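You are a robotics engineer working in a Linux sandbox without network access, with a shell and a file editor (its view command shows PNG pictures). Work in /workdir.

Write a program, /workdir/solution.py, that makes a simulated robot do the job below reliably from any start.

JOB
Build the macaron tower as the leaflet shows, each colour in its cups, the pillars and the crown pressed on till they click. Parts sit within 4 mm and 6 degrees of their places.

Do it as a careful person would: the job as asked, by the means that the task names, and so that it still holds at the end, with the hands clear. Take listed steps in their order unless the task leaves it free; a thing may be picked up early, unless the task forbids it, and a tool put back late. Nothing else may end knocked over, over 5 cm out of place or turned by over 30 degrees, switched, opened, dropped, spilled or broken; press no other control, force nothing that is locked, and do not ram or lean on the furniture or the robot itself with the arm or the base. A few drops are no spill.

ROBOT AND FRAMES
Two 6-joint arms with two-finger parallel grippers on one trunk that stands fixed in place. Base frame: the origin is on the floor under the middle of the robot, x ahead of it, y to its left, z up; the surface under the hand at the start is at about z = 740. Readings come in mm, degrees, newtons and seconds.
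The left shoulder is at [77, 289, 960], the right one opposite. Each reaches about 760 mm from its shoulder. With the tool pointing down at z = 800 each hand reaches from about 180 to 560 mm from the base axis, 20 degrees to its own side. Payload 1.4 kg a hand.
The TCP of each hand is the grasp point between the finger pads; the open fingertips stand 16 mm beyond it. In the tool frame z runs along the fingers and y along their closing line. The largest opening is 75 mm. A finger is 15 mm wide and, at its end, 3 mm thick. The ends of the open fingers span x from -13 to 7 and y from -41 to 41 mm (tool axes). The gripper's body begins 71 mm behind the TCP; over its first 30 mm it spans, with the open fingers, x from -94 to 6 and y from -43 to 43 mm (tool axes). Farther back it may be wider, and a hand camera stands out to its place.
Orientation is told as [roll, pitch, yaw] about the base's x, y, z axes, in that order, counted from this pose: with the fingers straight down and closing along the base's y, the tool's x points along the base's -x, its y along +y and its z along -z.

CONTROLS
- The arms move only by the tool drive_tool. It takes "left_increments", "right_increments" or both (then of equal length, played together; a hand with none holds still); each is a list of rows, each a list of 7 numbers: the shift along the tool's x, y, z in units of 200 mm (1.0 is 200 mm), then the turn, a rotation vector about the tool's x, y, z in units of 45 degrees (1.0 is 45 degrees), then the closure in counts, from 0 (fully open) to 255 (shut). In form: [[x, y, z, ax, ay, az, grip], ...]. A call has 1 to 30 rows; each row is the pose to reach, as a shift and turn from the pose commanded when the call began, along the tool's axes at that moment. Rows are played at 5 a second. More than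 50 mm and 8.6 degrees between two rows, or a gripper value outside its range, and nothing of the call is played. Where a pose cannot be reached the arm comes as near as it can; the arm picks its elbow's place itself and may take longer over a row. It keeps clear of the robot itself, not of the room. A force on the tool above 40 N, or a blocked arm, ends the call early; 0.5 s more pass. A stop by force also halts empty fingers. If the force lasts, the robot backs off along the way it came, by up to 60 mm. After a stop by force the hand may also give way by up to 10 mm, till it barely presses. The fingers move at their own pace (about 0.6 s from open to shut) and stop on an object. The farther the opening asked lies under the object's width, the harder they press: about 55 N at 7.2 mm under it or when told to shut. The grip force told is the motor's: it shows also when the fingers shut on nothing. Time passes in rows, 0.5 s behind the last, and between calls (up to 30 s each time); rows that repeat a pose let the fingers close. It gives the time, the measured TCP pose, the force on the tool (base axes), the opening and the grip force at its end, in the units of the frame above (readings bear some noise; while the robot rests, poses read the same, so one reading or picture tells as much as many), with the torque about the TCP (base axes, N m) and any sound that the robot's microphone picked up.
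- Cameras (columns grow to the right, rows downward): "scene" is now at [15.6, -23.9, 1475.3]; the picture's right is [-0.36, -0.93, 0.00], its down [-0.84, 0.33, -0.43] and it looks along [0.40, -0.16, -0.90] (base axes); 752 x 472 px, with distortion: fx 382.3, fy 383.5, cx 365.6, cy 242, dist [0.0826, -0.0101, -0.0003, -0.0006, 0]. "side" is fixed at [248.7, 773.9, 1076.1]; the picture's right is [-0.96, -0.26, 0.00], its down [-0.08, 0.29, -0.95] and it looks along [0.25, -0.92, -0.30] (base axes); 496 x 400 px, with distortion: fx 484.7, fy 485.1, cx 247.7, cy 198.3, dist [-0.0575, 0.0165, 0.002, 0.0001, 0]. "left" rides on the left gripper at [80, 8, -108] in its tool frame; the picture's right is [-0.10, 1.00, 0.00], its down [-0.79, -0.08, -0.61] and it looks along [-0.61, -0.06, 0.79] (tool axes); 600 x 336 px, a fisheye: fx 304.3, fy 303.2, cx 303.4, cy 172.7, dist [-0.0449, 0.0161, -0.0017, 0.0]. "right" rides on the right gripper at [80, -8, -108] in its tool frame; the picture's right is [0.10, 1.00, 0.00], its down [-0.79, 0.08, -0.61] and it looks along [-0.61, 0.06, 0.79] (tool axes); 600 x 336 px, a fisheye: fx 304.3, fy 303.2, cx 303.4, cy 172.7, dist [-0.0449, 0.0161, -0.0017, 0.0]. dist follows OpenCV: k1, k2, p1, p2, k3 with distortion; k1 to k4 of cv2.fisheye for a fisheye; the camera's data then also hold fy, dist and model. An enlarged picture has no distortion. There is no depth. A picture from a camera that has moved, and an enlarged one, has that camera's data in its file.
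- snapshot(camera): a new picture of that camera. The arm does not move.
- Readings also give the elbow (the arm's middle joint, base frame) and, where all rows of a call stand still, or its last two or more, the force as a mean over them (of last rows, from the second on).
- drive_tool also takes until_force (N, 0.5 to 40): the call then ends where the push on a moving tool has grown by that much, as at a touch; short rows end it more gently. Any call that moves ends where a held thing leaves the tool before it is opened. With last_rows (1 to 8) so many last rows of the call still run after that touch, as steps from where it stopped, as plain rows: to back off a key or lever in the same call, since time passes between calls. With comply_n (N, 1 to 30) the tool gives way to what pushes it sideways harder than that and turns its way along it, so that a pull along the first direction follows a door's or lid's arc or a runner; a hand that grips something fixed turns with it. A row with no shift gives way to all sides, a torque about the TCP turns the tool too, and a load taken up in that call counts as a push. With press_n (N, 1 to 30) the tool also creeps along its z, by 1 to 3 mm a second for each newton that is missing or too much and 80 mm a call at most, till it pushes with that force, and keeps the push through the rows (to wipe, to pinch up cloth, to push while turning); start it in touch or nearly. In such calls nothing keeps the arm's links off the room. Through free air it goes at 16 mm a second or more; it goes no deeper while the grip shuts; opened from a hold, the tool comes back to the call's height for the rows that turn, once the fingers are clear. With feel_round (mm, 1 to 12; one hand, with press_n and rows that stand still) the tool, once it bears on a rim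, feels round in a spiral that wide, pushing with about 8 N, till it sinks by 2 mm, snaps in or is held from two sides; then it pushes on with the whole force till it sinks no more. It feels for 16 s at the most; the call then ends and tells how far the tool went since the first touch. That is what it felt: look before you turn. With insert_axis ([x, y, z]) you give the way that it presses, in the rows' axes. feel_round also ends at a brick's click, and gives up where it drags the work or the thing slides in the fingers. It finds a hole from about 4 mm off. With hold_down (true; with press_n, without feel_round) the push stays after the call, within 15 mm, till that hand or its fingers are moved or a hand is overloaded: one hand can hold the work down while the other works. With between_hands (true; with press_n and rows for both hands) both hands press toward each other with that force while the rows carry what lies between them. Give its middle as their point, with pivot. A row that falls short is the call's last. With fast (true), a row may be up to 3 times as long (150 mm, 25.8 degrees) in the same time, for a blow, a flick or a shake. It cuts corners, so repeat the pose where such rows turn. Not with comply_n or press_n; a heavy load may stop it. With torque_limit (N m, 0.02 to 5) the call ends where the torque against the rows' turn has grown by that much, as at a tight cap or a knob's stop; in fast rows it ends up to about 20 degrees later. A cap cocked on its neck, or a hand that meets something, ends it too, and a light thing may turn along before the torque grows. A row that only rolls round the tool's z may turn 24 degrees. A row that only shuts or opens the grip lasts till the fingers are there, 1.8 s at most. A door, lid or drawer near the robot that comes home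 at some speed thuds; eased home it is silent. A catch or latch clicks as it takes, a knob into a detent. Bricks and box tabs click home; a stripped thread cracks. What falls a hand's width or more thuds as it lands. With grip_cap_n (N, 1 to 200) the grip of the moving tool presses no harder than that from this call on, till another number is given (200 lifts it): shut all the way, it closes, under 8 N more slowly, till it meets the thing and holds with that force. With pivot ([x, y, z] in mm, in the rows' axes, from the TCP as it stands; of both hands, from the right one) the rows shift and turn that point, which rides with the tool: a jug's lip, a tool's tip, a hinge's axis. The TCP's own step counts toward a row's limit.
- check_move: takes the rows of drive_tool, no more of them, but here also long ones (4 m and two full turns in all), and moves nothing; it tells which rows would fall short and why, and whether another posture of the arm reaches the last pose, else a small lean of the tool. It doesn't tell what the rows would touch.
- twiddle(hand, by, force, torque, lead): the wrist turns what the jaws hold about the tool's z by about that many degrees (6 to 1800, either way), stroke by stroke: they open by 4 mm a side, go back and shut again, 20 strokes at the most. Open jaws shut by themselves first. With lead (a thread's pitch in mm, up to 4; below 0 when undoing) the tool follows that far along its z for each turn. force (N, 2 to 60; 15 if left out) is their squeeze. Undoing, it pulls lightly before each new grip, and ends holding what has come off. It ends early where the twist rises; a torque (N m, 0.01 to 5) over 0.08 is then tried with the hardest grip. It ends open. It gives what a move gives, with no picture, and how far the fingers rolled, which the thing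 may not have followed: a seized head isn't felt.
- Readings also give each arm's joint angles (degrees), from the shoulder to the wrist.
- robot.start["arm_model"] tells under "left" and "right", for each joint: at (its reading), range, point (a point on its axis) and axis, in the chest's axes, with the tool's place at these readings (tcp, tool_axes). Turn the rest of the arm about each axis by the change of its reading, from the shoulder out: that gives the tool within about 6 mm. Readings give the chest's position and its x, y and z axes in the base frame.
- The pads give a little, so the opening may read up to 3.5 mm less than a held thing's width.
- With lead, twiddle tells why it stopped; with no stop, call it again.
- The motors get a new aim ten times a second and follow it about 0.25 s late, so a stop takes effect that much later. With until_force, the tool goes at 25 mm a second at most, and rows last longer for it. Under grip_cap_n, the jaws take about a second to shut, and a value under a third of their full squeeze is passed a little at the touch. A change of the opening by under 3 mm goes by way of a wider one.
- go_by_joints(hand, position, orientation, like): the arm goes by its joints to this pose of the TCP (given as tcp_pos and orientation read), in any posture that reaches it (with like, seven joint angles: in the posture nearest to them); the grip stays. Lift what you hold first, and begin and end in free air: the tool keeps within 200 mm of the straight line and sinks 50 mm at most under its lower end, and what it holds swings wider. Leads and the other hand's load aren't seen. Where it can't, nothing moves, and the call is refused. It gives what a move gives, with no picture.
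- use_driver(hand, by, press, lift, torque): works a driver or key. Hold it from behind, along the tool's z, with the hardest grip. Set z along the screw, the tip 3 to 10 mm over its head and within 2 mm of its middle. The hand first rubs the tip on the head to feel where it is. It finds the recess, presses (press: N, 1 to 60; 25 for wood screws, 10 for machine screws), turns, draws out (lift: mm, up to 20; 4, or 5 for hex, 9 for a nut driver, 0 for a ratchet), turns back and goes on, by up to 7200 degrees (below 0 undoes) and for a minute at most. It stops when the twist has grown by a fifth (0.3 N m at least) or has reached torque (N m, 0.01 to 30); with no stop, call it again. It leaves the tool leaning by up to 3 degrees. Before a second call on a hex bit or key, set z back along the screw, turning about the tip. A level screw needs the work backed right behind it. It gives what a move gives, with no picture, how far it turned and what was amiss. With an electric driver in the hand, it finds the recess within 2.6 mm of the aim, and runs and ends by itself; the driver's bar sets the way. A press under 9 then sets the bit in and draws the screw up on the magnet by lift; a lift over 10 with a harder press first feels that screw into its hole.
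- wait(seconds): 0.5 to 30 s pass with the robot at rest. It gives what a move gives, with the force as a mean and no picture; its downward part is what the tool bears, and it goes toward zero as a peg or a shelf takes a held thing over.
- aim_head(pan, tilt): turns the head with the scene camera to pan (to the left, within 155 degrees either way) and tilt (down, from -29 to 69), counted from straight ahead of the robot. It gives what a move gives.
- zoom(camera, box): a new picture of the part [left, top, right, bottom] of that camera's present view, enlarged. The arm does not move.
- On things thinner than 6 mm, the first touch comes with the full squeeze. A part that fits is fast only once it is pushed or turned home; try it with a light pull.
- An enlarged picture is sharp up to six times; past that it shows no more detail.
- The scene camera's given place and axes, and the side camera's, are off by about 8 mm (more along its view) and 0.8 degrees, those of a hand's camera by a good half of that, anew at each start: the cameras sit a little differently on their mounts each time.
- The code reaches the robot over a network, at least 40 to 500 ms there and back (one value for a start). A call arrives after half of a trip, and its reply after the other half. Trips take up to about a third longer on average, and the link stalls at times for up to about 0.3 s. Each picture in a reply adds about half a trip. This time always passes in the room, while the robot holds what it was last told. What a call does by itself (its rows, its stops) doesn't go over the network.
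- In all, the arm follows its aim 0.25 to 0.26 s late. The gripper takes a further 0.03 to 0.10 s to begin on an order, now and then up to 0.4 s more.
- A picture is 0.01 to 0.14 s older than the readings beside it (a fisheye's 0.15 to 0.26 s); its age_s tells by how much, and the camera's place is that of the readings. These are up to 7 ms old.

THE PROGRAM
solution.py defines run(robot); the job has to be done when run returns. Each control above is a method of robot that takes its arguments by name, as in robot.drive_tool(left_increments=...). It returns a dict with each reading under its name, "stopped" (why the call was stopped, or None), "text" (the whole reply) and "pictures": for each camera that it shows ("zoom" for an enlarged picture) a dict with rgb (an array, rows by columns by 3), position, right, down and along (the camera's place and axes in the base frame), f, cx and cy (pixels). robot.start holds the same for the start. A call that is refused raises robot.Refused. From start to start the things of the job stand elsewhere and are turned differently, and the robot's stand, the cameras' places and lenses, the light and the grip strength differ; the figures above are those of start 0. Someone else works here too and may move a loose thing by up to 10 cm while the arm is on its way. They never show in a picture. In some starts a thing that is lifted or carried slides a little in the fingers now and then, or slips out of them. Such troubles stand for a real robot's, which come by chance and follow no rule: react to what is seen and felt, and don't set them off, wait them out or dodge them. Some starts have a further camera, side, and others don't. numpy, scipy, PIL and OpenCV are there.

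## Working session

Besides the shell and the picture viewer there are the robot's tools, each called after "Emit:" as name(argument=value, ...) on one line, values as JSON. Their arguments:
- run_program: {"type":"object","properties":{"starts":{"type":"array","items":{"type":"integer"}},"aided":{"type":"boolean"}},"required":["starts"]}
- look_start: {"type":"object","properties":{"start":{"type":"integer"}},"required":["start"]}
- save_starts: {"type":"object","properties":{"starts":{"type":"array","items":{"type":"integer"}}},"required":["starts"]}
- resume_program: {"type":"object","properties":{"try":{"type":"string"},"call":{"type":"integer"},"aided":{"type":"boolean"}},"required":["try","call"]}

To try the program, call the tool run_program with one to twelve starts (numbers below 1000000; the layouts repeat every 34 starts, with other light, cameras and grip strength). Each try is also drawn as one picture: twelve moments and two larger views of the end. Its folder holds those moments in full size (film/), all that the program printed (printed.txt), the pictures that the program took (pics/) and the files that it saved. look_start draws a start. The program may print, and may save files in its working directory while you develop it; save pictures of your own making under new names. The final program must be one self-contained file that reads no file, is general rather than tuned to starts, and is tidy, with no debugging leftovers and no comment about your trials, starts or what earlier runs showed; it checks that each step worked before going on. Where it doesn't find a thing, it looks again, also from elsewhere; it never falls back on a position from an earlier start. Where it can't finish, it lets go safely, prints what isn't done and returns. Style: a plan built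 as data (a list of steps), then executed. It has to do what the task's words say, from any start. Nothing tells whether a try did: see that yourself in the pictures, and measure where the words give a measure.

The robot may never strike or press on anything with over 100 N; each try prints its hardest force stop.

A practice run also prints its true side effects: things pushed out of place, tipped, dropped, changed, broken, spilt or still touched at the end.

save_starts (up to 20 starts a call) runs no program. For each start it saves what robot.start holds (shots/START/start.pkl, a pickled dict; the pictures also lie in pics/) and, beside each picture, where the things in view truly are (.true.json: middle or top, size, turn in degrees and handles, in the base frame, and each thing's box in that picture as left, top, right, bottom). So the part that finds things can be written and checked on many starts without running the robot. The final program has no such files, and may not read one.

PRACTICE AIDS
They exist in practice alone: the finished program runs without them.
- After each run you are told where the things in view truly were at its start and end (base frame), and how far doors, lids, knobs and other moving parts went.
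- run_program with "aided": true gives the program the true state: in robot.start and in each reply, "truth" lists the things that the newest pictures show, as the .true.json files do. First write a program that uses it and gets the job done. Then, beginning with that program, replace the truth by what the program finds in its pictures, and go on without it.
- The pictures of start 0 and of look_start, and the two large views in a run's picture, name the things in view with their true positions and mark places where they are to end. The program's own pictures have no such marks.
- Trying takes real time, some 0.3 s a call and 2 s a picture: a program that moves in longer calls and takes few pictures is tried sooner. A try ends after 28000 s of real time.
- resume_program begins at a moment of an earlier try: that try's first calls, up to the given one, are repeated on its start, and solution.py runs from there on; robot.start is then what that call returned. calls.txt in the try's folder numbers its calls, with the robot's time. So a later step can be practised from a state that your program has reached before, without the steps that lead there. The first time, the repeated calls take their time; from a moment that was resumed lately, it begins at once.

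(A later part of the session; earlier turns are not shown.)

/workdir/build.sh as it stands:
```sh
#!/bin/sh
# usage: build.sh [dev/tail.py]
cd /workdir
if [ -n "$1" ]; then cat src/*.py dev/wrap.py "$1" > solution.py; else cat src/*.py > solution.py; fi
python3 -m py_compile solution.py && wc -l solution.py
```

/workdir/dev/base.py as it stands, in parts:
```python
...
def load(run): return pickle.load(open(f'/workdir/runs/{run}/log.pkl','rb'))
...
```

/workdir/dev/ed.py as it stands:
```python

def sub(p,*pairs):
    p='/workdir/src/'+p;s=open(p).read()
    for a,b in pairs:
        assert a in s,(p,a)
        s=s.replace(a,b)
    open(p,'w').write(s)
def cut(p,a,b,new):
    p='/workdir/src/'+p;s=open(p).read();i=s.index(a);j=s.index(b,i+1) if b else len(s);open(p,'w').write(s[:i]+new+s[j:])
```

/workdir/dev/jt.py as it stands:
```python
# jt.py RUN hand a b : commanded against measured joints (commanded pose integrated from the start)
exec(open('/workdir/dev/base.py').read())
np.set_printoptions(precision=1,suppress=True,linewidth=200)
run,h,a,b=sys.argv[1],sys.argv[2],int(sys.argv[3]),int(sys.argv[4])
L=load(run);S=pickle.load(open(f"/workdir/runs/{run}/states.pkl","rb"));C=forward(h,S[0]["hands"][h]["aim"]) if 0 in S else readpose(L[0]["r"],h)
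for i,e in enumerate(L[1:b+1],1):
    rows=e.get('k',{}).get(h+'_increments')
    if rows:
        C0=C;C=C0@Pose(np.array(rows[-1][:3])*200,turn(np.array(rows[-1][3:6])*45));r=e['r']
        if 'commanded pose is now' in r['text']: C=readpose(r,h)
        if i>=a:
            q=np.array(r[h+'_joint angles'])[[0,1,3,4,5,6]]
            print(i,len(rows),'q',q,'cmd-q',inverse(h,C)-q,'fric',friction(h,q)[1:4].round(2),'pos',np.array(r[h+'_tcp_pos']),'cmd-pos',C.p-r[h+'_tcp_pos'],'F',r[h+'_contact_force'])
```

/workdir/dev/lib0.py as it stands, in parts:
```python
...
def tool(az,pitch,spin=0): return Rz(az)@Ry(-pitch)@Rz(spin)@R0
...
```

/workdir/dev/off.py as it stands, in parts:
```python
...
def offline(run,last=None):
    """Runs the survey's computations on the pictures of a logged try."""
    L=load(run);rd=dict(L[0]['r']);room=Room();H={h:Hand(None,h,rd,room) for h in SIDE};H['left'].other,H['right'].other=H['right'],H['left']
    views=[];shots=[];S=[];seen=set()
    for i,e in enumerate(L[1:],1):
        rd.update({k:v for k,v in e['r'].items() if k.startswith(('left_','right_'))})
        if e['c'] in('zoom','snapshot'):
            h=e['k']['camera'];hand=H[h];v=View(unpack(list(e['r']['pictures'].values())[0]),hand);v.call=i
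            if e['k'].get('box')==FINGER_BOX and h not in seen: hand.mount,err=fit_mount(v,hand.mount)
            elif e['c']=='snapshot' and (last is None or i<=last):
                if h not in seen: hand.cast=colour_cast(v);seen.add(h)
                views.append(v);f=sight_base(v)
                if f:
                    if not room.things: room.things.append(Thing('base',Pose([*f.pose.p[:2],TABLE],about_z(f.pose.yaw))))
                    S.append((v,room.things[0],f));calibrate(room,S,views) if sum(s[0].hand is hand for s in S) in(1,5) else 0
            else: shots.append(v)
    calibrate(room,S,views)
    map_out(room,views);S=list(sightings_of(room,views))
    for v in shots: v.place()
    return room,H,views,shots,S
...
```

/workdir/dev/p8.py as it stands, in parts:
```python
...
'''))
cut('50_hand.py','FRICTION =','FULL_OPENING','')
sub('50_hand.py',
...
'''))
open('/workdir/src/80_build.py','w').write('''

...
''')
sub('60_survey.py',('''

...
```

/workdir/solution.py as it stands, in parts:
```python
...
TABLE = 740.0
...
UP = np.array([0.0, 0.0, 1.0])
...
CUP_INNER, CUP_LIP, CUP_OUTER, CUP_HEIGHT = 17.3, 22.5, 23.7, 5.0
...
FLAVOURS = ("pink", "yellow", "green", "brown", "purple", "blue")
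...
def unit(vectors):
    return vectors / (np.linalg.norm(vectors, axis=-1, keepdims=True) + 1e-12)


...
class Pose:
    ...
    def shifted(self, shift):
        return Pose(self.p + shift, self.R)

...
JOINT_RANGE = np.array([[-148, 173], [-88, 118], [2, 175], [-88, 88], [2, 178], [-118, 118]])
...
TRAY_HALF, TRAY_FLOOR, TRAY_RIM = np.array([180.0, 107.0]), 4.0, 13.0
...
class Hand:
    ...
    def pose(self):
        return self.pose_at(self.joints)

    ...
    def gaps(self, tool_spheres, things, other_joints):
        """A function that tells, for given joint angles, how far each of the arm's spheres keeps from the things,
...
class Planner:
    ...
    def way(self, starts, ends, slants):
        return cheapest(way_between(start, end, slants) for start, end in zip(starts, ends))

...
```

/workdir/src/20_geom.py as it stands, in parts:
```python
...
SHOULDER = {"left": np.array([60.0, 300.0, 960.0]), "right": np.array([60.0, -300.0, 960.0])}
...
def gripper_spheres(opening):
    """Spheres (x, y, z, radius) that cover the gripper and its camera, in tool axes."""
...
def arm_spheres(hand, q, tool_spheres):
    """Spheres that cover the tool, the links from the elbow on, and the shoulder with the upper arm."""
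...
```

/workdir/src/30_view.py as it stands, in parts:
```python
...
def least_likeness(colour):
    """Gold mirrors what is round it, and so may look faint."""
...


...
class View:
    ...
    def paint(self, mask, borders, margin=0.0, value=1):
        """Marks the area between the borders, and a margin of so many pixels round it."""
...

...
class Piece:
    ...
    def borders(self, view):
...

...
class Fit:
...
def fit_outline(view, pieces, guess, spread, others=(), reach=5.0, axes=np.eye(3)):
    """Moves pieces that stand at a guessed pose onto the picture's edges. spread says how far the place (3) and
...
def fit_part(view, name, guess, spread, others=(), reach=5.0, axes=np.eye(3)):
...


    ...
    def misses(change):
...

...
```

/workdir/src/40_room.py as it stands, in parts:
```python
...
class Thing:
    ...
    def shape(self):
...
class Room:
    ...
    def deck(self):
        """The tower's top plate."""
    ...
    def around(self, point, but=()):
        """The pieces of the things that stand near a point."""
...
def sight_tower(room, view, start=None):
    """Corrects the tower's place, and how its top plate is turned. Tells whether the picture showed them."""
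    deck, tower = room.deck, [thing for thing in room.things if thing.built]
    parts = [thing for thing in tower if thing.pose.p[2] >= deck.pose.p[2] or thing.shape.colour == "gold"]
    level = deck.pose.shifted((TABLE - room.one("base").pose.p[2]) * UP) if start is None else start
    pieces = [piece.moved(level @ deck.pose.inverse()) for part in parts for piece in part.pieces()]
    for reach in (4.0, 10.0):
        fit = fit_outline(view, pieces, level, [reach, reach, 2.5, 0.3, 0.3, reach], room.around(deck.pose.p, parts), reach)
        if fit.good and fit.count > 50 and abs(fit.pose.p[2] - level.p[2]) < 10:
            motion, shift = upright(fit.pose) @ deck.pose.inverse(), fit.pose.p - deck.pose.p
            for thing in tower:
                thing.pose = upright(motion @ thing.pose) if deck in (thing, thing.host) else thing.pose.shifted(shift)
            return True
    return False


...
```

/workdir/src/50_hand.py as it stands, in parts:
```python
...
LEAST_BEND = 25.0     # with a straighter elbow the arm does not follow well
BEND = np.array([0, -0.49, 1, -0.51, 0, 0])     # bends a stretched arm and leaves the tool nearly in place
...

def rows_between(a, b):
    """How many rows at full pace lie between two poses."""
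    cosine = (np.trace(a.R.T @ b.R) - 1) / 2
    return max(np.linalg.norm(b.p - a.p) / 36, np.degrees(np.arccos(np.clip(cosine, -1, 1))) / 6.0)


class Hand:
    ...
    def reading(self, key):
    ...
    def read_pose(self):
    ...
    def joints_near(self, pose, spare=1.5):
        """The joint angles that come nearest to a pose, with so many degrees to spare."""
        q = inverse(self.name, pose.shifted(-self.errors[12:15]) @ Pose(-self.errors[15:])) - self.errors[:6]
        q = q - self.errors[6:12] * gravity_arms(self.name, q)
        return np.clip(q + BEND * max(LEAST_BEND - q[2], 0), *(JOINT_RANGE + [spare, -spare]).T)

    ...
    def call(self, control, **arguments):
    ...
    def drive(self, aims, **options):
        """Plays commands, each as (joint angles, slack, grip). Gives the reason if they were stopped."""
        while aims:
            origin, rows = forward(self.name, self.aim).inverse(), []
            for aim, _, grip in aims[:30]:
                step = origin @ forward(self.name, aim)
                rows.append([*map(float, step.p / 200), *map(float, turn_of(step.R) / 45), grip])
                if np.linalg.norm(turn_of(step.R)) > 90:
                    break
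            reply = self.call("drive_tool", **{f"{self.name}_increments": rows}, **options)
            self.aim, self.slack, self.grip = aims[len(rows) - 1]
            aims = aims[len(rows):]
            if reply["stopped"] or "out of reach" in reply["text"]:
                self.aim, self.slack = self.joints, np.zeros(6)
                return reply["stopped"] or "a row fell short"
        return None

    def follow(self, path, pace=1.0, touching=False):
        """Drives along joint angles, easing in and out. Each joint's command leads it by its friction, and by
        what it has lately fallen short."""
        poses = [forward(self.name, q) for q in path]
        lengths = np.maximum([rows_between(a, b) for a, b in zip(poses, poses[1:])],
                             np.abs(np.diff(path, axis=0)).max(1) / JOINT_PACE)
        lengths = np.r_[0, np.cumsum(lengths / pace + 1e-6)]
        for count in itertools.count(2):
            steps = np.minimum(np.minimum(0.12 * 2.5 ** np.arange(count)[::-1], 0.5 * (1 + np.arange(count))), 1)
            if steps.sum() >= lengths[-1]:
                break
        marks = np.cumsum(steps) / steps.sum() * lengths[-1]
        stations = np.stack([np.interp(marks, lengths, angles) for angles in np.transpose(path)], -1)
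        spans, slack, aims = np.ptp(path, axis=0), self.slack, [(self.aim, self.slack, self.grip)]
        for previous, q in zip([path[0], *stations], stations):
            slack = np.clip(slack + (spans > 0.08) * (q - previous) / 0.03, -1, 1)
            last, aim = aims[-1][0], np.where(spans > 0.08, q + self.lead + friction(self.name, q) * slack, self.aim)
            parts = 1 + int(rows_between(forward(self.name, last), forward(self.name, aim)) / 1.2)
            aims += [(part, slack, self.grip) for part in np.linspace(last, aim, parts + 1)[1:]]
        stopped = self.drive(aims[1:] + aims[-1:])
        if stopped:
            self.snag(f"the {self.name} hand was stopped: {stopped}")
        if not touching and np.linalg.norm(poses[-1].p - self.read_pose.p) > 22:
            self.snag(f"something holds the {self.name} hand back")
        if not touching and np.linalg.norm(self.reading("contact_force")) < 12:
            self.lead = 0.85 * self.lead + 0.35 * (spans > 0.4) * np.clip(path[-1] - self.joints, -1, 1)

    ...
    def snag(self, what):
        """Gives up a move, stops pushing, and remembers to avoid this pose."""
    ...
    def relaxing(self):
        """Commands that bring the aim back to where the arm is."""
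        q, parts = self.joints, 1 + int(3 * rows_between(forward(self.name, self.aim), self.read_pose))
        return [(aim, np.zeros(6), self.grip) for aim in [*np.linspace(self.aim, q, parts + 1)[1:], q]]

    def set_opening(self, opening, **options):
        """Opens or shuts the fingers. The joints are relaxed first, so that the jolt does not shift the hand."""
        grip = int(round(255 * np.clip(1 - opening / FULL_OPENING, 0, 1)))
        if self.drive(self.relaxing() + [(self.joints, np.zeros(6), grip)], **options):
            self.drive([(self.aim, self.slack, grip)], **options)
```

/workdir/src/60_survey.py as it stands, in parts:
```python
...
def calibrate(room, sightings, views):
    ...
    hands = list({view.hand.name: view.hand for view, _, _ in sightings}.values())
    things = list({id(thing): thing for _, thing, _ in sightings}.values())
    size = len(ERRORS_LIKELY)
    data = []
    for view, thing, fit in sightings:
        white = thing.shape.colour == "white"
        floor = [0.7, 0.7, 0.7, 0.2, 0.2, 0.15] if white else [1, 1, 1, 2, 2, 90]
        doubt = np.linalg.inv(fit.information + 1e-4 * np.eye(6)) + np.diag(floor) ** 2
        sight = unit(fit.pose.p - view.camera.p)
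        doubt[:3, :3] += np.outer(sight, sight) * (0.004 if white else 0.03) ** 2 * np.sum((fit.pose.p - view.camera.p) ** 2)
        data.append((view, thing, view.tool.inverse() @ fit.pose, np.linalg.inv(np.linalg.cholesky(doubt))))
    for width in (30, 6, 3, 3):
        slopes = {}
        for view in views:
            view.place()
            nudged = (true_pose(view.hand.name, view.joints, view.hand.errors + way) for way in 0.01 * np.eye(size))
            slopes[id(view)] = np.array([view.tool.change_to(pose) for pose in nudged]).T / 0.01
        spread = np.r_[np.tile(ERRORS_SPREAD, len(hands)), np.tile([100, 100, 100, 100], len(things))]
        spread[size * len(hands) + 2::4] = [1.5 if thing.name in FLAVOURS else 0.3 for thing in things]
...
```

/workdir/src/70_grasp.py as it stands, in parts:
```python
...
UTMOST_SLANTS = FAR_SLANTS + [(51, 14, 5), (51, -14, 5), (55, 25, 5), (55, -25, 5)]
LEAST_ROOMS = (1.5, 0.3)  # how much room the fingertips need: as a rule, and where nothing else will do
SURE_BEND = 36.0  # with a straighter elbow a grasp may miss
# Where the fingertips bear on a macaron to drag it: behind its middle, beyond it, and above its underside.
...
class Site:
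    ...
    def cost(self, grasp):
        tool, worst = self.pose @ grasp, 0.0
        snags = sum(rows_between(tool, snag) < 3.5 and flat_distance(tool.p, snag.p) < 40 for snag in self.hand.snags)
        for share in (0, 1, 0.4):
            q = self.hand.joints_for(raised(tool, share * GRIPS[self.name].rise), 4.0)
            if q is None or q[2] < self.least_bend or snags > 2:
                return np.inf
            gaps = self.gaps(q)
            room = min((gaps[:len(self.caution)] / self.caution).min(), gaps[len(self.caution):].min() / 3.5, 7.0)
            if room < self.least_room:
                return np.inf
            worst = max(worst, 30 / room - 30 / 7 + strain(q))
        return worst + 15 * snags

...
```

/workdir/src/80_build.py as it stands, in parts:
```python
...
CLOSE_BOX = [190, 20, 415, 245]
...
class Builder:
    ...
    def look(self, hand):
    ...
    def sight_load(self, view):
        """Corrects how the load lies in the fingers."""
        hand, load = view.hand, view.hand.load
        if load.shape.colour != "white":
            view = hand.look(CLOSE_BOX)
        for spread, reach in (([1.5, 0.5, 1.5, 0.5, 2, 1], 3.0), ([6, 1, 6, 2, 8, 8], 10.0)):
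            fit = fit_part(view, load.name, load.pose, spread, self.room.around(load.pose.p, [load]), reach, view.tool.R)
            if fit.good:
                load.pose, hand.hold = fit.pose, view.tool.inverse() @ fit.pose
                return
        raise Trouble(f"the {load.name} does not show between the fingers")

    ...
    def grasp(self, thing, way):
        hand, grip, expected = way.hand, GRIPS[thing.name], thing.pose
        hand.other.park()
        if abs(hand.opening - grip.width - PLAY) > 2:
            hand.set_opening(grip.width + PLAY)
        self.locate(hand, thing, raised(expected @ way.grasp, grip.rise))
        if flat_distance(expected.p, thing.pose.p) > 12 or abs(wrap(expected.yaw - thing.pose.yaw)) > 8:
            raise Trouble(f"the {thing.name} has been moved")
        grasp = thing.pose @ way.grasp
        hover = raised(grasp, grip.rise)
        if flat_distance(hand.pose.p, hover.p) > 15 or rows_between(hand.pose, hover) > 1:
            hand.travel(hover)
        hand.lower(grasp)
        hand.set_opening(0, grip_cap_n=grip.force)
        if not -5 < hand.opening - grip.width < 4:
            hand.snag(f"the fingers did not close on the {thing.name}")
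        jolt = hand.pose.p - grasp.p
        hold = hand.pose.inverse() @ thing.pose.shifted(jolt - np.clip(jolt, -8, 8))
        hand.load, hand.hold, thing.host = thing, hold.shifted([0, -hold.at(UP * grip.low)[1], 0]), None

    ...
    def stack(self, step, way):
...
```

```bash
cd /workdir/dev && cat > x.py <<'E'
from ed import *
sub('50_hand.py',
('''def rows_between(a, b):''','''def bent(q):
    return q + BEND * max(LEAST_BEND - q[2], 0)


def rows_between(a, b):'''),
('''np.clip(q + BEND * max(LEAST_BEND - q[2], 0), *(JOINT_RANGE''','''np.clip(bent(q), *(JOINT_RANGE'''),
('''                self.aim, self.slack = self.joints, np.zeros(6)
                return reply["stopped"] or "a row fell short"
        return None
''','''                self.stay()
                return reply["stopped"] or "a row fell short"
        return None

    def stay(self):
        """Commands the pose that the arm is in. A stop leaves the command unknown, and rows count from it."""
        self.aim, self.slack = self.joints, np.zeros(6)
        with contextlib.suppress(Trouble):
            self.call("go_by_joints", hand=self.name, position=self.reading("tcp_pos").tolist(),
                      orientation=self.reading("orientation").tolist(), like=self.reading("joint angles").tolist())
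'''),
('''        if not touching and np.linalg.norm(poses[-1].p - self.read_pose.p) > 22:
            self.snag(f"something holds the {self.name} hand back")
        if not touching and np.linalg.norm(self.reading("contact_force")) < 12:
''','''        force = np.linalg.norm(self.reading("contact_force"))
        if not touching and force > 10 and np.linalg.norm(poses[-1].p - self.read_pose.p) > 22:
            self.snag(f"something holds the {self.name} hand back")
        if not touching and force < 12:
'''),
('''        q, parts = self.joints, 1 + int(3''','''        q, parts = bent(self.joints), 1 + int(3'''),
('''        if self.drive(self.relaxing() + [(self.joints, np.zeros(6), grip)], **options):''','''        if self.drive(self.relaxing() + [(bent(self.joints), np.zeros(6), grip)], **options):'''))
E
python3 x.py && cd .. && ./build.sh && awk 'length>125' solution.py | wc -l; awk '{print length}' solution.py | sort -n | tail -3; grep -B6 -A3 "holds the" runs/037_start16/notes.txt | cut -c1-150 | tail -12; python3 dev/jt.py 037_start16 right 656 660; python3 dev/jt.py 037_start16 right 523 527;  grep -h -B4 -A8 "did not close" runs/037_start*/notes.txt | cut -c1-150 | head -70
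```

```text
2106 solution.py
1
124
125
126
[529]   settled 0 [-1.   0.5 -1.6]
--
[650]   jaw 62.0 [ 0.6  0.5 -0.1]
[652]   located crown [ 3.7 -6.5  0.5 -0.2]
[653]   settled 0 [-0.9  1.2 -0.4]
[654]   touch [-1.  -0.5 -0.5 -0.1  0.5 -0.2] F [-0.3  0.2  0.2]
[655]   jaw 0 [0.6 0.4 2.6]
[656]   held w 47.2 off [ 0.6  0.1 -2.1]
[658]   !! TROUBLE in follow : something holds the right hand back
[661]   load [-0.9 -0.  -2.5 -0.1  0.2  0.1]
[663]   touch [-1.6 -0.   4.2 -0.   0.4  0.2] F [ 0.5 -0.3  6.7]
[664]   jaw 62.0 [0.5 0.4 1. ]
656 8 q [-9.  63.7 38.9 62.5 87.9  1.6] cmd-q [-0.2 -0.6  0.2  0.  -0.1 -0. ] fric [0.9 0.4 0.3] pos [ 582.6 -375.2  839. ] cmd-pos [ 0.3 -1.3  3.7] F [-3.0, 0.0, -0.7]
657 17 q [19.8 45.3 35.6 79.5 87.8  1.5] cmd-q [ 0.1  0.3 -0.5  6.7 -0.  -0.2] fric [0.8 0.4 0.3] pos [ 508.1 -130.3 1003. ] cmd-pos [-25.1  -8.8  -2.8] F [-8.2, -2.7, -5.1]
658 5 q [19.8 46.2 35.4 79.1 87.8  1.5] cmd-q [ 0.  -0.9  0.2  0.4 -0.  -0. ] fric [0.8 0.4 0.3] pos [ 510.7 -129.4  996.3] cmd-pos [-2.4 -1.2  6.4] F [3.6, 1.2, 0.5]
659 20 q [ -2.9  25.7 109.2  31.3  88.3   2.7] cmd-q [-0.2  0.5  0.7 -0.5 -0.1 -0.1] fric [0.7 0.4 0.3] pos [ 424.8 -311.2  823.7] cmd-pos [-3.3 -1.2 -5.2] F [-0.1, -0.8, 0.6]
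523 6 q [-29.6  73.8  41.   15.   85.8   2.5] cmd-q [-0.3  0.5 -0.2 -0.1 -0.3 -0.2] fric [1.  0.4 0.4] pos [ 656.2 -622.3  798.5] cmd-pos [-1.9 -2.2 -3.9] F [-3.5, 1.7, 0.9]
524 3 q [-29.6  73.9  42.6  15.4  85.8   2.5] cmd-q [-0.3  0.4 -0.9  0.4 -0.3 -0.2] fric [1.  0.4 0.4] pos [ 648.  -618.3  784.2] cmd-pos [ 0.4 -2.8  1.6] F [-7.0, 3.6, 0.7]
525 4 q [-29.6  73.1  39.1  15.9  85.7   2.5] cmd-q [-0.3 -0.7  1.4 -0.9 -0.2 -0.2] fric [1.  0.4 0.4] pos [ 661.4 -625.5  817.2] cmd-pos [-2.  -2.   0.8] F [-2.3, 1.3, -0.6]
526 2 q [-29.6  73.2  39.   15.9  85.7   2.5] cmd-q [-0.  -0.1  0.2 -0.1 -0.   0. ] fric [1.  0.4 0.4] pos [ 661.6 -625.1  817.2] cmd-pos [-0.2 -0.4 -0. ] F [-0.9, 0.9, -0.4]
527 4 q [-29.5  70.5  38.8  20.6  85.9   2.5] cmd-q [-0.1 -1.1  0.2  0.5  0.1  0. ] fric [1.  0.4 0.4] pos [ 654.5 -621.2  836.3] cmd-pos [-0.7 -1.   9.2] F [5.0, -2.2, -0.9]
[109]   located yellow [-0.5 -0.7 -0.1 -0.1]
[111]   settled 0 [-0.2  0.3  0.6]
[112]   touch [-1.2  0.5 -0.6 -0.   0.4 -0.1] F [-0.2  0.5 -0.2]
[113]   jaw 0 [-0.8 -0.2 -1.8]
[114]   !! TROUBLE in take : the fingers did not close on the yellow
[115]   jaw 60.7 [ 0.1 -0.3 -0. ]
[116]  take yellow [ 550.3 -204.1  761.7] right lean 0 cost 2.3 -> [ 548.6 -202.   761.5]
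[117]   jaw 55.0 [ 0.5 -0.6  0. ]
[118]   tower base [ 1.1 -1.5  0.5 -0.2] z0 4.0 twist 0.0 
[118]   located yellow [ 1.2 -1.5  0.4 -0.1]
[121]   settled 0 [-0.7 -0.8  0.7]
[122]   touch [-1.4 -1.2 -2.3 -0.1  0.4 -0.1] F [-4.2 -0.3  1.7]
[123]   jaw 0 [ 1.   0.7 -0.9]
[124]   !! TROUBLE in take : the fingers did not close on the yellow
[125]   jaw 62.8 [-0.2  0.4  0.3]
[126]  take yellow [ 551.5 -205.6  762.1] right lean 0 cost 2.6 -> [ 549.6 -203.7  762. ]
[127]   jaw 55.0 [ 0.3  0.3 -1. ]
[128]   tower base [-0.3  1.1  0.1 -0. ] z0 4.0 twist 0.0 
[128]   located yellow [-0.6  0.2 -0.7  0.1]
[132]   settled 0 [-0.1 -0.2  0.2]
[133]   touch [-1.5 -0.7 -2.  -0.1  0.3 -0.1] F [-1.5 -0.4  0.8]
[134]   >> {'grip_cap_n': 25} stopped in row 3 (right hand): the held thing left the tool; the commanded pose is now the measured one at [ 550.4 -205.
--
[210]   settled 0 [-0.1  1.1 -0.4]
[211]   touch [ 1.4  0.1  2.7  0.2 -0.2  0. ] F [-0.6 -1.2  0.7]
[212]   touch [-2.5 -0.4 -2.7 -0.   0.3  0.1] F [-1.9 -1.9  0.7]
[213]   jaw 0 [ 0.9 -1.  -0.7]
[214]   !! TROUBLE in take : the fingers did not close on the yellow
[215]   jaw 62.9 [2.4 0.4 0.5]
[216]  take yellow [ 491.7 -101.2  761.4] right lean 0 cost 1.4 -> [ 489.6 -101.8  760.8]
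[217]   jaw 55.0 [-1.1 -0.4 -0.8]
[218]   tower base [0.4 0.4 1.  0.2] z0 3.8 twist 0.0 
[218]   located yellow [-0.1  0.7  0.3 -0. ]
[221]   settled 0 [-0.3  0.8 -1.6]
[222]   touch [-0.  -0.5 -1.4 -0.1  0.3 -0.2] F [-1.   0.2  0.8]
[223]   jaw 0 [-0.6  0.5  0.3]
--
[236]   located yellow [-0.4 -0.2 -0.5  0. ]
[237]   settled 0 [-0.8  0.6 -1. ]
[238]   touch [-0.6  0.3 -1.2 -0.1  0.2  0. ] F [-0.3 -0.4  1.2]
[239]   jaw 0 [-0.5 -0.2 -1.2]
[240]   !! TROUBLE in take : the fingers did not close on the yellow
[241]   jaw 62.6 [ 0.2 -0.2 -0. ]
[242]  take yellow [ 490.8 -100.6  761.4] right lean 10 cost 2.0 -> [ 488.5 -100.6  761.8]
[243]   jaw 55.0 [-0.3  0.2  0.4]
[244]   tower base [-0.2  0.  -0.  -0. ] z0 3.8 twist 0.0 
[244]   located yellow [ 0.1 -0.1 -0.5 -0. ]
[246]   settled 0 [-0.2  0.8  0.5]
[247]   touch [-1.8 -1.8 -1.8 -0.3  0.4 -0.1] F [-2.1 -0.2  0.6]
[250]   settled 2 [-0.2  0.5  2.4]
--
[285]   located yellow [0.2 1.8 0.3 0.1]
[286]   settled 0 [-0.3 -0.9  0.2]
[287]   touch [-1.  -0.1 -0.8 -0.2 -0.   0.1] F [-0.2 -0.5  1.2]
[288]   jaw 0 [ 0.4 -0.   0.1]
[289]   !! TROUBLE in take : the fingers did not close on the yellow
[290]   jaw 60.7 [-0.1 -0.3 -0.1]
[291]  take yellow [ 414.1 -157.9  760.9] right lean 0 cost 1.1 -> [ 411.9 -159.3  760.6]
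[292]   jaw 55.0 [ 0.3 -0.  -0.9]
[293]   tower base [ 0.3 -0.7  0.6 -0.1] z0 3.1 twist 0.0 
[293]   located yellow [ 0.3 -0.5  0.5 -0.1]
[295]   settled 0 [-0.6  1.  -0.9]
[296]   touch [-0.4 -0.9  0.3 -0.2  0.3  0.2] F [-1.9 -0.2 -0.2]
[297]   jaw 0 [-0.5  0.4  0.8]
--
[603]   settled 1 [-1.3 -0.6 -1. ]
[604]   touch [-2.5  0.5  4.1  0.   0.2  0.2] F [-1.7 -2.   1.9]
[605]   touch [-2.4  0.1  5.5  0.4  0.7  0.4] F [-1.6 -1.3  3.8]
[606]   jaw 0 [-2.8  2.3  0.8]
[607]   !! TROUBLE in take : the fingers did not close on the blue
```

```bash
cd /workdir && cat dev/fin.py | cut -c1-250; python3 dev/fin.py $(cd runs; ls -d 037_start* 033_start*) 2>&1 | cut -c1-200
```

```text
# fin.py RUN... : last true state of every placed thing (offset from its cup, tilt), from aided runs
exec(open('/workdir/dev/base.py').read())
def final(run):
    L=load(run);seen=[]
    for e in L:
        T=e['r'].get('truth') or [];T=T['things'] if isinstance(T,dict) else T
        for x in T:
            old=[y for y in seen if y['name']==x['name'] and (('maca' not in x['name']) or np.linalg.norm(np.array(y['centre'])-x['centre'])<25)]
            for y in old: seen.remove(y)
            seen.append(x)
    g=lambda n:[x for x in seen if n in x['name']]
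    B=g('base')[0];out=[];b=np.array(B['centre'][:2])
    for n,z,r,per,a0 in (('base',771,68,60,0),('large',840,52,90,45),('small',898,42,120,30)):
        D=g(n)[0]
        if flat_distance(D['centre'],b)>10: continue
        M=[x for x in g('maca') if abs(x['centre'][2]-z)<4 and abs(flat_distance(x['centre'],b)-r)<7]
        out.append(f"{n} yaw {wrap(D['yaw']-B['yaw'],30 if n!='base' else 60):.0f} t{D['tilt']}: "+' '.join(f"{x['name'][:2]}{x['tilt']}" for x in M))
    return ' | '.join(out)
if __name__=='__main__':
    for r in sys.argv[1:]:
        try: print(r,final(r))
        except Exception as e: print(r,repr(e))
033_start10 base yaw 0 t0: pi0 ye0 pi2 ye0 pi0 ye0 | large yaw -1 t0: gr0 br0 gr0 br0 | small yaw 0 t0: pu0 pu0 pu0
033_start14 base yaw 0 t0: pi2 ye1 pi2 ye0 pi0 ye2 | large yaw 3 t0: gr0 br0 gr0 br0 | small yaw 0 t0: pu0 pu0 pu0
033_start17 base yaw 0 t0: pi1 ye0 pi2 ye1 pi2 ye0 | large yaw 0 t0: gr0 br0 gr0 br0 | small yaw 1 t0: pu0 pu0 pu0
033_start18 base yaw 0 t0: pi0 ye2 pi0 ye0 pi0 ye0 | large yaw 0 t0: gr0 br0 gr0 br0 | small yaw 0 t0: pu0 pu0 pu0
033_start19 base yaw 0 t0: pi0 ye0 pi0 ye0 pi3 ye0 | large yaw 0 t0: gr0 br0 gr0 br0 | small yaw 1 t0: pu0 pu0 pu0
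033_start20 base yaw 0 t0: pi0 ye1 pi2 ye0 pi0 ye0 | large yaw 0 t0: gr0 br0 gr0 br0 | small yaw 0 t0: pu0 pu0 pu0
033_start22 base yaw 0 t0: pi0 ye1 pi1 ye0 pi0 ye0 | large yaw 0 t0: gr0 br0 gr0 br0 | small yaw -2 t0: pu0 pu0 pu0
033_start23 base yaw 0 t0: pi1
033_start25 base yaw 0 t0: pi0 ye0 pi0 ye0 pi0 ye0 | large yaw 0 t0: gr0 br0 gr0 br0 | small yaw 0 t0: pu0 pu0 pu0
033_start26 base yaw 0 t0: pi4 ye0 pi0 ye1 pi0 ye0 | large yaw 0 t0: gr0 br0 gr0
033_start29 base yaw 0 t0: pi1 ye0 pi1 ye1 pi0 ye0 | large yaw 1 t0: gr0 br0 gr0 br0 | small yaw -7 t0: pu0
033_start5 base yaw 0 t0: pi0 ye0 pi0 ye0 pi0 ye0 | large yaw 0 t0: gr0 br0 gr0 br0 | small yaw 0 t0: pu0 pu0 pu0
037_start11 base yaw 0 t0: pi0 ye0 pi0 ye0 pi0 ye0 | large yaw 1 t0: gr0 br0 gr0 br0 | small yaw 1 t0: pu0 pu0 pu0
037_start14 base yaw 0 t0: pi0 ye0 pi1 ye0 pi3 ye0
037_start16 base yaw 0 t0: pi0 ye0 pi0 ye1 pi0 ye0 | large yaw 0 t0: gr0 br0 gr0 br0 | small yaw 0 t0: pu0 pu0 pu0
037_start21 base yaw 0 t0: pi0 ye0 pi1 ye0 pi1 ye0 | large yaw -1 t0: gr0 br0 gr0 br0 | small yaw 0 t0: pu0 pu0 pu0
037_start23 base yaw 0 t0: pi0 ye2 pi2 ye2
037_start26 base yaw 0 t0: pi0 ye2 pi0 ye0 pi0 ye1 | large yaw 0 t0: gr0 br0 gr0 br0 | small yaw 0 t0: pu0 pu0 pu0
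037_start28 base yaw 0 t0: pi0 ye0 pi0 ye0 pi0 ye0 | large yaw 2 t0: gr0 br0 gr0 br0 | small yaw 0 t0: pu0 pu0 pu0
037_start29 base yaw 0 t0: pi1 ye0 pi2 ye0 pi0 ye0 | large yaw 0 t0: gr0 br0 gr0 br0 | small yaw 0 t0: pu0 pu0 pu0
037_start30 base yaw 0 t0: pi0 ye1 pi0 ye0 pi0 ye0 | large yaw 0 t0: gr0 br0 gr0 br0 | small yaw 1 t0: pu0 pu0 pu0
037_start32 base yaw 0 t0: pi0 ye0 pi0 ye0 pi1 ye0 | large yaw 2 t0: gr0 br0 gr0 br0 | small yaw 1 t0: pu0 pu0 pu0
037_start33 base yaw 0 t0: pi1 ye0 pi1 ye0 pi0 ye0 | large yaw 1 t0: gr0 br0 gr0 br0 | small yaw 0 t0: pu0 pu0 pu1
037_start6 base yaw 0 t0: pi0 ye0 pi0 ye0 pi0 ye0 | large yaw 0 t0: gr0 br0 gr0 br0 | small yaw 1 t0: pu0 pu0 pu0
```

```bash
cd /workdir && f=$(grep -l "not close on the blue" runs/037_start*/notes.txt); echo $f; awk '/STEP 18/{p=1} p' $f | cut -c1-140 | grep -v jaw | head -70; grep -c askew runs/037_start*/notes.txt
```

```text
runs/037_start6/notes.txt
[594] STEP 18 ('fill', 'blue', 'crown', 0) t 1189.0
[594]  take blue [369.8  74.3 742.1] right lean 30 cost 7.4 -> [510.  -99.3 942.3]
[597]   located blue [ 0.2  7.9 -0.8 -0.2]
[598]   settled 0 [-1.  -0.5 -0.8]
[599]   touch [ 0.7  2.3  6.9  0.5 -0.5  0.1] F [-0.5 -1.   4.9]
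[600]   settled 0 [ 1.5 -0.1 -0.5]
[601]   touch [ 2.2  3.1  6.8  0.8 -0.7 -0.1] F [-1.2 -0.2  4.8]
[603]   settled 1 [-1.3 -0.6 -1. ]
[604]   touch [-2.5  0.5  4.1  0.   0.2  0.2] F [-1.7 -2.   1.9]
[605]   touch [-2.4  0.1  5.5  0.4  0.7  0.4] F [-1.6 -1.3  3.8]
[607]   !! TROUBLE in take : the fingers did not close on the blue
[609]  take blue [370.   82.2 741.3] right lean 30 cost 8.8 -> [510.  -99.3 942.3]
[614]   MOVED blue [370.   82.2 741.3] [354.7  69.7 745.2]
[614]   located blue [-15.  -13.    5.2   0.1]
[614]   !! TROUBLE in take : the blue has been moved
[614]  take blue [355.   69.2 746.5] right lean 30 cost 8.1 -> [510.  -99.3 942.3]
[616]   located blue [-0.3 -1.5 -0.5  0.5]
[617]   settled 0 [-0.9 -0.5 -1.4]
[618]   touch [-1.9 -1.6 -1.3 -0.6  0.3  0.1] F [-0.5 -1.2  1.5]
[619]   settled 0 [-0.8 -0.8 -2.3]
[620]   touch [-0.   0.5 -0.4 -0.1 -0.   0.1] F [-0.4 -0.7 -0.1]
[622]   held w 39.5 off [-1.1 -0.6 -0.2]
[625]   load [-0.3  0.1 -0.2  0.   1.7 -0.1]
[625]   tower small tier [ 0.8 -1.7  0.  -0.2] z0 -1.7 twist -0.7 
[626]   settled 0 [-0.6  0.6 -0.8]
[627]   touch [-0.3  0.5  0.7 -0.1 -0.1 -0.1] F [2.5 0.6 0.2]
[631]   tower small tier [-0.3  0.2  0.2  0.6] z0 -1.5 twist -0.0 
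[632]   VERDICT blue [1.2 0.4 0. ] True
[633] FINISHED
runs/037_start11/notes.txt:6
runs/037_start14/notes.txt:0
runs/037_start16/notes.txt:2
runs/037_start21/notes.txt:0
runs/037_start23/notes.txt:0
runs/037_start26/notes.txt:1
runs/037_start28/notes.txt:2
runs/037_start29/notes.txt:6
runs/037_start30/notes.txt:1
runs/037_start32/notes.txt:2
runs/037_start33/notes.txt:1
runs/037_start6/notes.txt:1
```

```bash
cd /workdir; cd dev && cat > x.py <<'E'
from ed import *
sub('80_build.py',
('''        grasp = thing.pose @ way.grasp
        hover''','''        is_in_cup = thing.name in FLAVOURS and thing.pose.p[2] > TABLE + TRAY_RIM
        grasp = (thing.pose @ way.grasp).shifted(is_in_cup * CUP_HEIGHT / 2 * UP)
        hover'''))
sub('60_survey.py',
('''        sight = unit(fit.pose.p - view.camera.p)
        doubt[:3, :3] += np.outer(sight, sight) * (0.004 if white else 0.03) ** 2 * np.sum((fit.pose.p - view.camera.p) ** 2)
''','''        depth_doubt = (0.004 if white else 0.03) * (fit.pose.p - view.camera.p)
        doubt[:3, :3] += np.outer(depth_doubt, depth_doubt)
'''))
E
python3 x.py && cd .. && ./build.sh && awk 'length>120 {print FILENAME":"FNR": "$0}' src/*.py; python3 - <<'E'
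import ast,re,collections
s=open('/workdir/solution.py').read();t=ast.parse(s)
words=collections.Counter(re.findall(r'[A-Za-z_]\w*',s))
names=set()
for n in ast.walk(t):
    if isinstance(n,(ast.FunctionDef,ast.ClassDef)): names.add(n.name)
    if isinstance(n,ast.Name) and isinstance(n.ctx,ast.Store): names.add(n.id)
    if isinstance(n,ast.Attribute) and isinstance(n.ctx,ast.Store): names.add(n.attr)
    if isinstance(n,ast.alias): names.add((n.asname or n.name).split('.')[0])
print([n for n in names if words[n]<2])
for f in ast.walk(t):
    if isinstance(f,ast.FunctionDef):
        loads={n.id for n in ast.walk(f) if isinstance(n,ast.Name) and isinstance(n.ctx,ast.Load)}
        st={n.id for n in ast.walk(f) if isinstance(n,ast.Name) and isinstance(n.ctx,ast.Store)}|{a.arg for a in f.args.args}
        u=[x for x in st-loads if x not in('_','self')]
        if u: print(f.name,u)
E
```

```text
2107 solution.py
src/20_geom.py:173:     root = np.vstack([np.r_[SHOULDER[hand] - 40 * UP, 60], np.c_[np.linspace(shoulder, elbow, 7)[:4], [62, 55, 50, 50]]])
src/30_view.py:142:                 self.paint(mask, other.borders(self), doubt * self.focal[0] / np.linalg.norm(other.pose.p - self.camera.p))
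src/30_view.py:234:     usable = (like[:, :-8] > np.maximum(like[:, 8:] + 0.25, least_likeness(colour))) & ~blocked[:, 4:-4] & ~blocked[:, 8:]
src/30_view.py:302:         information = information[:6, :6] - np.outer(information[6, :6], information[6, :6]) / (information + prior)[6, 6]
src/30_view.py:334:     change = min((least_squares(lambda x: np.r_[misses(x) / 2, x[:3] / 5, x[3:] / 0.08], start, loss="soft_l1", f_scale=0.5)
src/40_room.py:91:         return [TABLE] + [thing.pose.p[2] + thing.shape.floor for thing in self.things if thing.built and thing.shape.cups]
src/40_room.py:318:     for group in (["base"], ["large tier"], ["small tier"], [*FLAVOURS, *fallen, "crown", "long pillar"], ["short pillar"]):
src/40_room.py:364:         fit = fit_outline(view, pieces, level, [reach, reach, 2.5, 0.3, 0.3, reach], room.around(deck.pose.p, parts), reach)
src/60_survey.py:1: # ---------------------------------------------------------------------------------------------- getting to know the room
src/70_grasp.py:31: FAR_TOUCHES = list(itertools.product((42, 50, 57, 62, 66, 70), (90, -90, 100, -100, 110, -110, 70, -70), (0, 9, -9, 15, -15)))
src/80_build.py:71:             fit = fit_part(view, load.name, load.pose, spread, self.room.around(load.pose.p, [load]), reach, view.tool.R)
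['__matmul__', 'run']
```

```bash
cd /workdir && ls shots | wc -l && ls shots/7/pics && python3 - <<'E'
import json,cv2,numpy as np,glob
tiles=[]
for s in range(34):
    f=f'/workdir/shots/{s}/pics/000_scene'
    try: c=json.load(open(f+'.json')); T=json.load(open(f+'.true.json'))['things']
    except Exception as e: print(s,e); continue
    if s==0: print({k:v for k,v in c.items()})
    B=[t for t in T if 'base' in t['name']]
    if not B: print('no base',s); continue
    b=np.array(B[0]['centre'],float); im=cv2.imread(f+'.png')
    c=c.get('camera',c); P=np.array(c['position']);R=np.array([c['right'],c['down'],c['along']])
    u,v=np.meshgrid(np.linspace(330,-330,300),np.linspace(330,-30,165))
    pts=np.stack([b[0]+134+v*0.53,b[1]+u,740+v*0.848],-1); loc=(pts-P)@R.T
    px,_=cv2.projectPoints(loc.reshape(-1,3),np.zeros(3),np.zeros(3),np.array([[c['f'],0,c['cx']],[0,c.get('fy',c['f']),c['cy']],[0,0,1.]]),np.array(c['dist'],float))
    t=cv2.remap(im,px.reshape(165,300,2).astype('f4'),None,cv2.INTER_CUBIC); cv2.putText(t,str(s),(3,14),0,.5,(0,0,255),1); tiles.append(t)
while len(tiles)%6: tiles.append(tiles[0]*0)
cv2.imwrite('/workdir/dev/t.png',np.vstack([np.hstack(tiles[i:i+6]) for i in range(0,len(tiles),6)]))
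E
```

```text
34
000_left.json
000_left.png
000_left.true.json
000_right.json
000_right.png
000_right.true.json
000_scene.json
000_scene.png
000_scene.true.json
000_side.json
000_side.png
000_side.true.json
{'position': [15.6, -23.9, 1475.3], 'right': [-0.3622, -0.9321, 0.0], 'down': [-0.8401, 0.3265, -0.4332], 'along': [0.4038, -0.1569, -0.9013], 'f': 382.3, 'cx': 365.6, 'cy': 242.0, 'fy': 383.5, 'dist': [0.0826, -0.0101, -0.0003, -0.0006, 0], 'model': 'radial', 'age_s': 0.113}
```

View /workdir/dev/t.png

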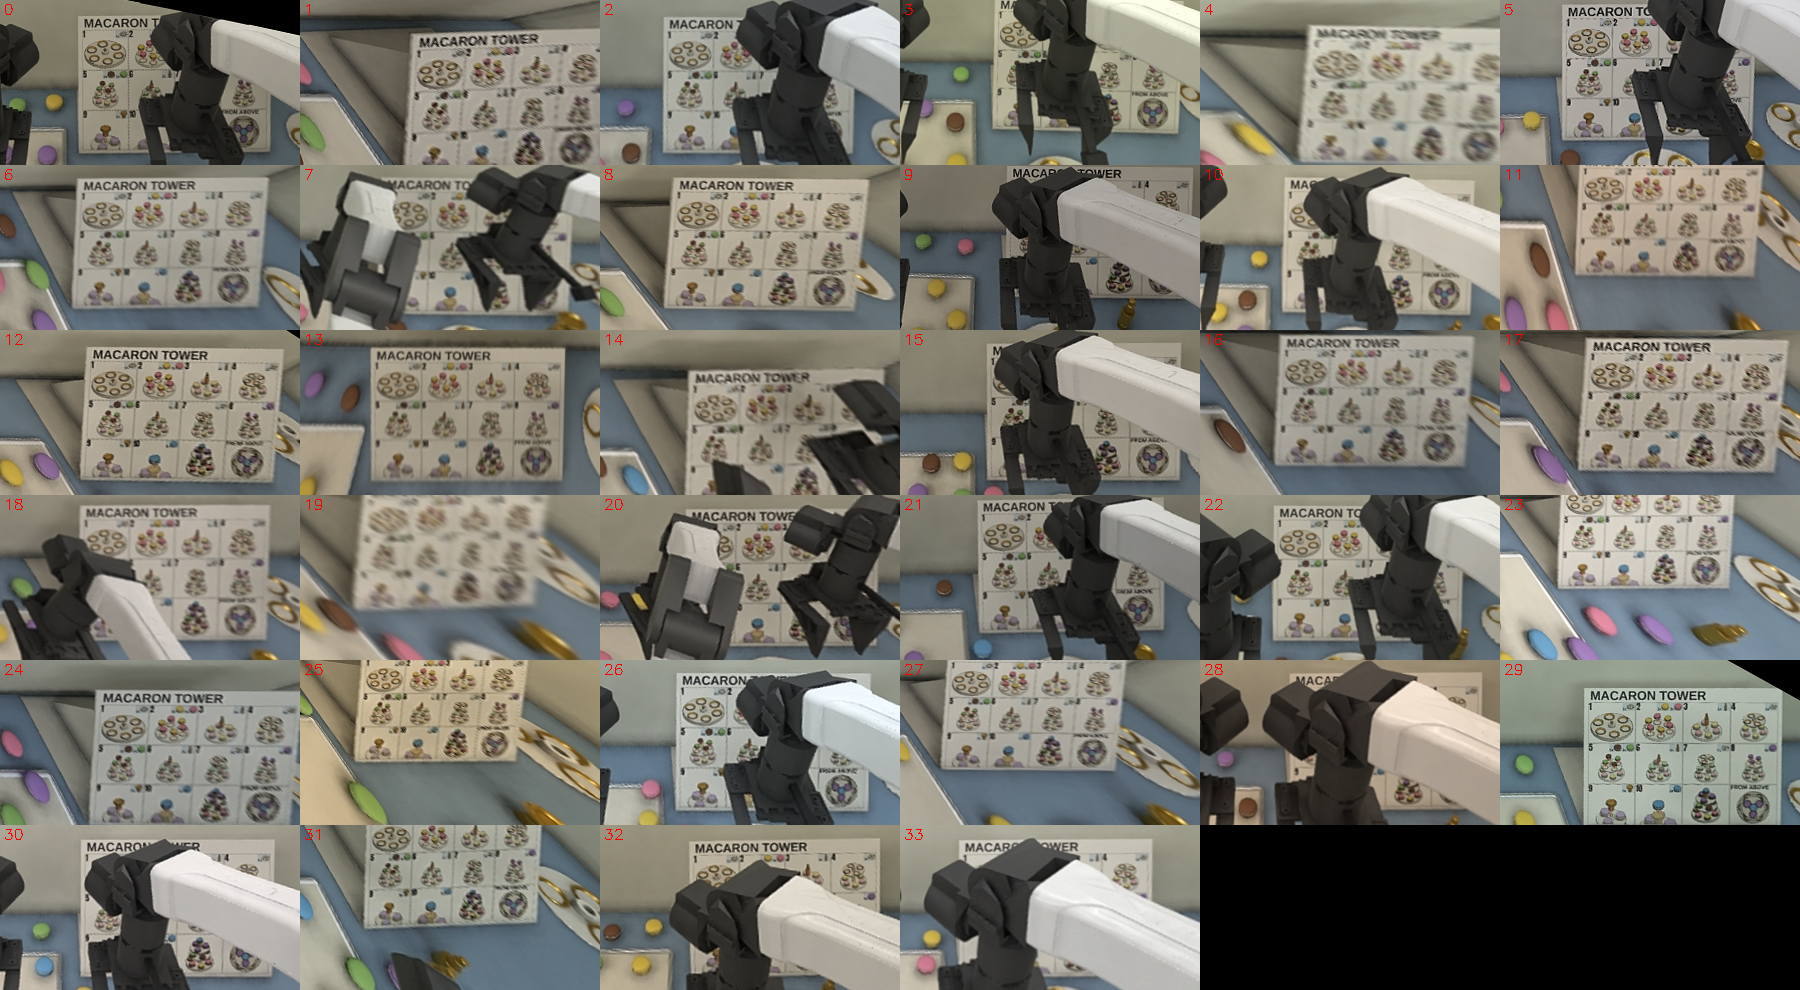

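```bash
cd /workdir/dev && cat > x.py <<'E'
from ed import *
sub('20_geom.py',
('''    root = np.vstack([np.r_[SHOULDER[hand] - 40 * UP, 60], np.c_[np.linspace(shoulder, elbow, 7)[:4], [62, 55, 50, 50]]])''',
'''    root = np.c_[[SHOULDER[hand] - 40 * UP, *np.linspace(shoulder, elbow, 7)[:4]], [60, 62, 55, 50, 50]]'''))
sub('30_view.py',
('''                self.paint(mask, other.borders(self), doubt * self.focal[0] / np.linalg.norm(other.pose.p - self.camera.p))''',
'''                distance = np.linalg.norm(other.pose.p - self.camera.p)
                self.paint(mask, other.borders(self), doubt * self.focal[0] / distance)'''),
('''    usable = (like[:, :-8] > np.maximum(like[:, 8:] + 0.25, least_likeness(colour))) & ~blocked[:, 4:-4] & ~blocked[:, 8:]''',
'''    usable = like[:, :-8] > np.maximum(like[:, 8:] + 0.25, least_likeness(colour))
    usable &= ~blocked[:, 4:-4] & ~blocked[:, 8:]'''),
('''        information = information[:6, :6] - np.outer(information[6, :6], information[6, :6]) / (information + prior)[6, 6]
        fit = Fit(pose, visible.sum(), count, information)''',
'''        lost_to_ring_width = np.outer(information[6, :6], information[6, :6]) / (information + prior)[6, 6]
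        fit = Fit(pose, visible.sum(), count, information[:6, :6] - lost_to_ring_width)'''),
('''    change = min((least_squares(lambda x: np.r_[misses(x) / 2, x[:3] / 5, x[3:] / 0.08], start, loss="soft_l1", f_scale=0.5)
                  for start in grid[:6]), key=lambda result: result.cost).x''',
'''    fits = [least_squares(lambda x: np.r_[misses(x) / 2, x[:3] / 5, x[3:] / 0.08], start, loss="soft_l1", f_scale=0.5)
            for start in grid[:6]]
    change = min(fits, key=lambda fit: fit.cost).x'''))
sub('40_room.py',
('''        return [TABLE] + [thing.pose.p[2] + thing.shape.floor for thing in self.things if thing.built and thing.shape.cups]''',
'''        return [TABLE] + [thing.pose.p[2] + thing.shape.floor for thing in self.things
                          if thing.built and thing.shape.cups]'''),
('''    for group in (["base"], ["large tier"], ["small tier"], [*FLAVOURS, *fallen, "crown", "long pillar"], ["short pillar"]):''',
'''    small_parts = [*FLAVOURS, *fallen, "crown", "long pillar"]
    for group in (["base"], ["large tier"], ["small tier"], small_parts, ["short pillar"]):'''),
('''    for reach in (4.0, 10.0):
        fit = fit_outline(view, pieces, level, [reach, reach, 2.5, 0.3, 0.3, reach], room.around(deck.pose.p, parts), reach)''',
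'''    others = room.around(deck.pose.p, parts)
    for reach in (4.0, 10.0):
        fit = fit_outline(view, pieces, level, [reach, reach, 2.5, 0.3, 0.3, reach], others, reach)'''))
sub('60_survey.py',('getting to know the room','the survey'))
sub('70_grasp.py',('''(90, -90, 100, -100, 110, -110, 70, -70), (0, 9, -9, 15, -15)))''','''(90, -90, 100, -100, 110, -110, 70, -70),
                                     (0, 9, -9, 15, -15)))'''),
('''            room = min((gaps[:len(self.caution)] / self.caution).min(), gaps[len(self.caution):].min() / 3.5, 7.0)
''','''            room = min((gaps[:len(self.caution)] / self.caution).min(), gaps[len(self.caution):].min() / 3.5, 7.0)
'''),
('''LEAST_ROOMS = (1.5, 0.3)  # how much room the fingertips need: as a rule, and where nothing else will do
SURE_BEND = 36.0  # with''','''# How much room the fingertips need: as a rule, and where nothing else will do.
LEAST_ROOMS = (1.5, 0.3)
SURE_BEND = 36.0  # with'''))
sub('80_build.py',
('''            fit = fit_part(view, load.name, load.pose, spread, self.room.around(load.pose.p, [load]), reach, view.tool.R)''',
'''            fit = fit_part(view, load.name, load.pose, spread, others, reach, view.tool.R)'''),
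('''            view = hand.look(CLOSE_BOX)
        for spread''','''            view = hand.look(CLOSE_BOX)
        others = self.room.around(load.pose.p, [load])
        for spread'''))
E
python3 x.py && cd .. && ./build.sh && awk 'length>120 {print FILENAME":"FNR": "$0}' src/*.py; tail -c 200 solution.py | cat -A | tail -3; cd dev && python3 pl.py 037_start14:0 037_start30:0 && python3 - <<'E'
exec(open('/workdir/dev/base.py').read())
print(arm_spheres('right',np.array([10,20,90,60,90,0.]),gripper_spheres(40))[2])
E
grep -n "open(\|pickle\|truth\|print(" /workdir/solution.py
```

```text
2116 solution.py
        print(f"Stopped, since {trouble}. Not done:", "; ".join(" ".join(map(str, step)) for step in builder.to_do))$
    finally:$
        builder.withdraw()$
037_start14:0
    carry long pillar [ 173. -270.] 117 right lean 28 tilt 0 cost 21 -> [ 271. -428.] 247
    19 s
037_start30:0
    25 s
[[  60.   -300.    920.     60.  ]
 [  79.7  -296.53  960.     62.  ]
 [  94.52 -293.91 1001.35   55.  ]
 [ 109.34 -291.3  1042.69   50.  ]
 [ 124.16 -288.69 1084.04   50.  ]]
2105:        print("The hands could not be taken back to their rest.")
2112:        print("The tower is built.")
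2114:        print(f"Stopped, since {trouble}. Not done:", "; ".join(" ".join(map(str, step)) for step in builder.to_do))
```

```bash
cd /workdir && rm -rf bak/src_9 && cp -r src bak/src_9 && cp solution.py bak/solution_042.py && ls runs | sed 's/.*start//' | sort -n | uniq | tr '\n' ' '
```

```text
0 1 2 3 4 5 6 7 8 9 10 11 12 13 14 15 16 17 18 19 20 21 22 23 24 25 26 27 28 29 30 31 32 33 
```

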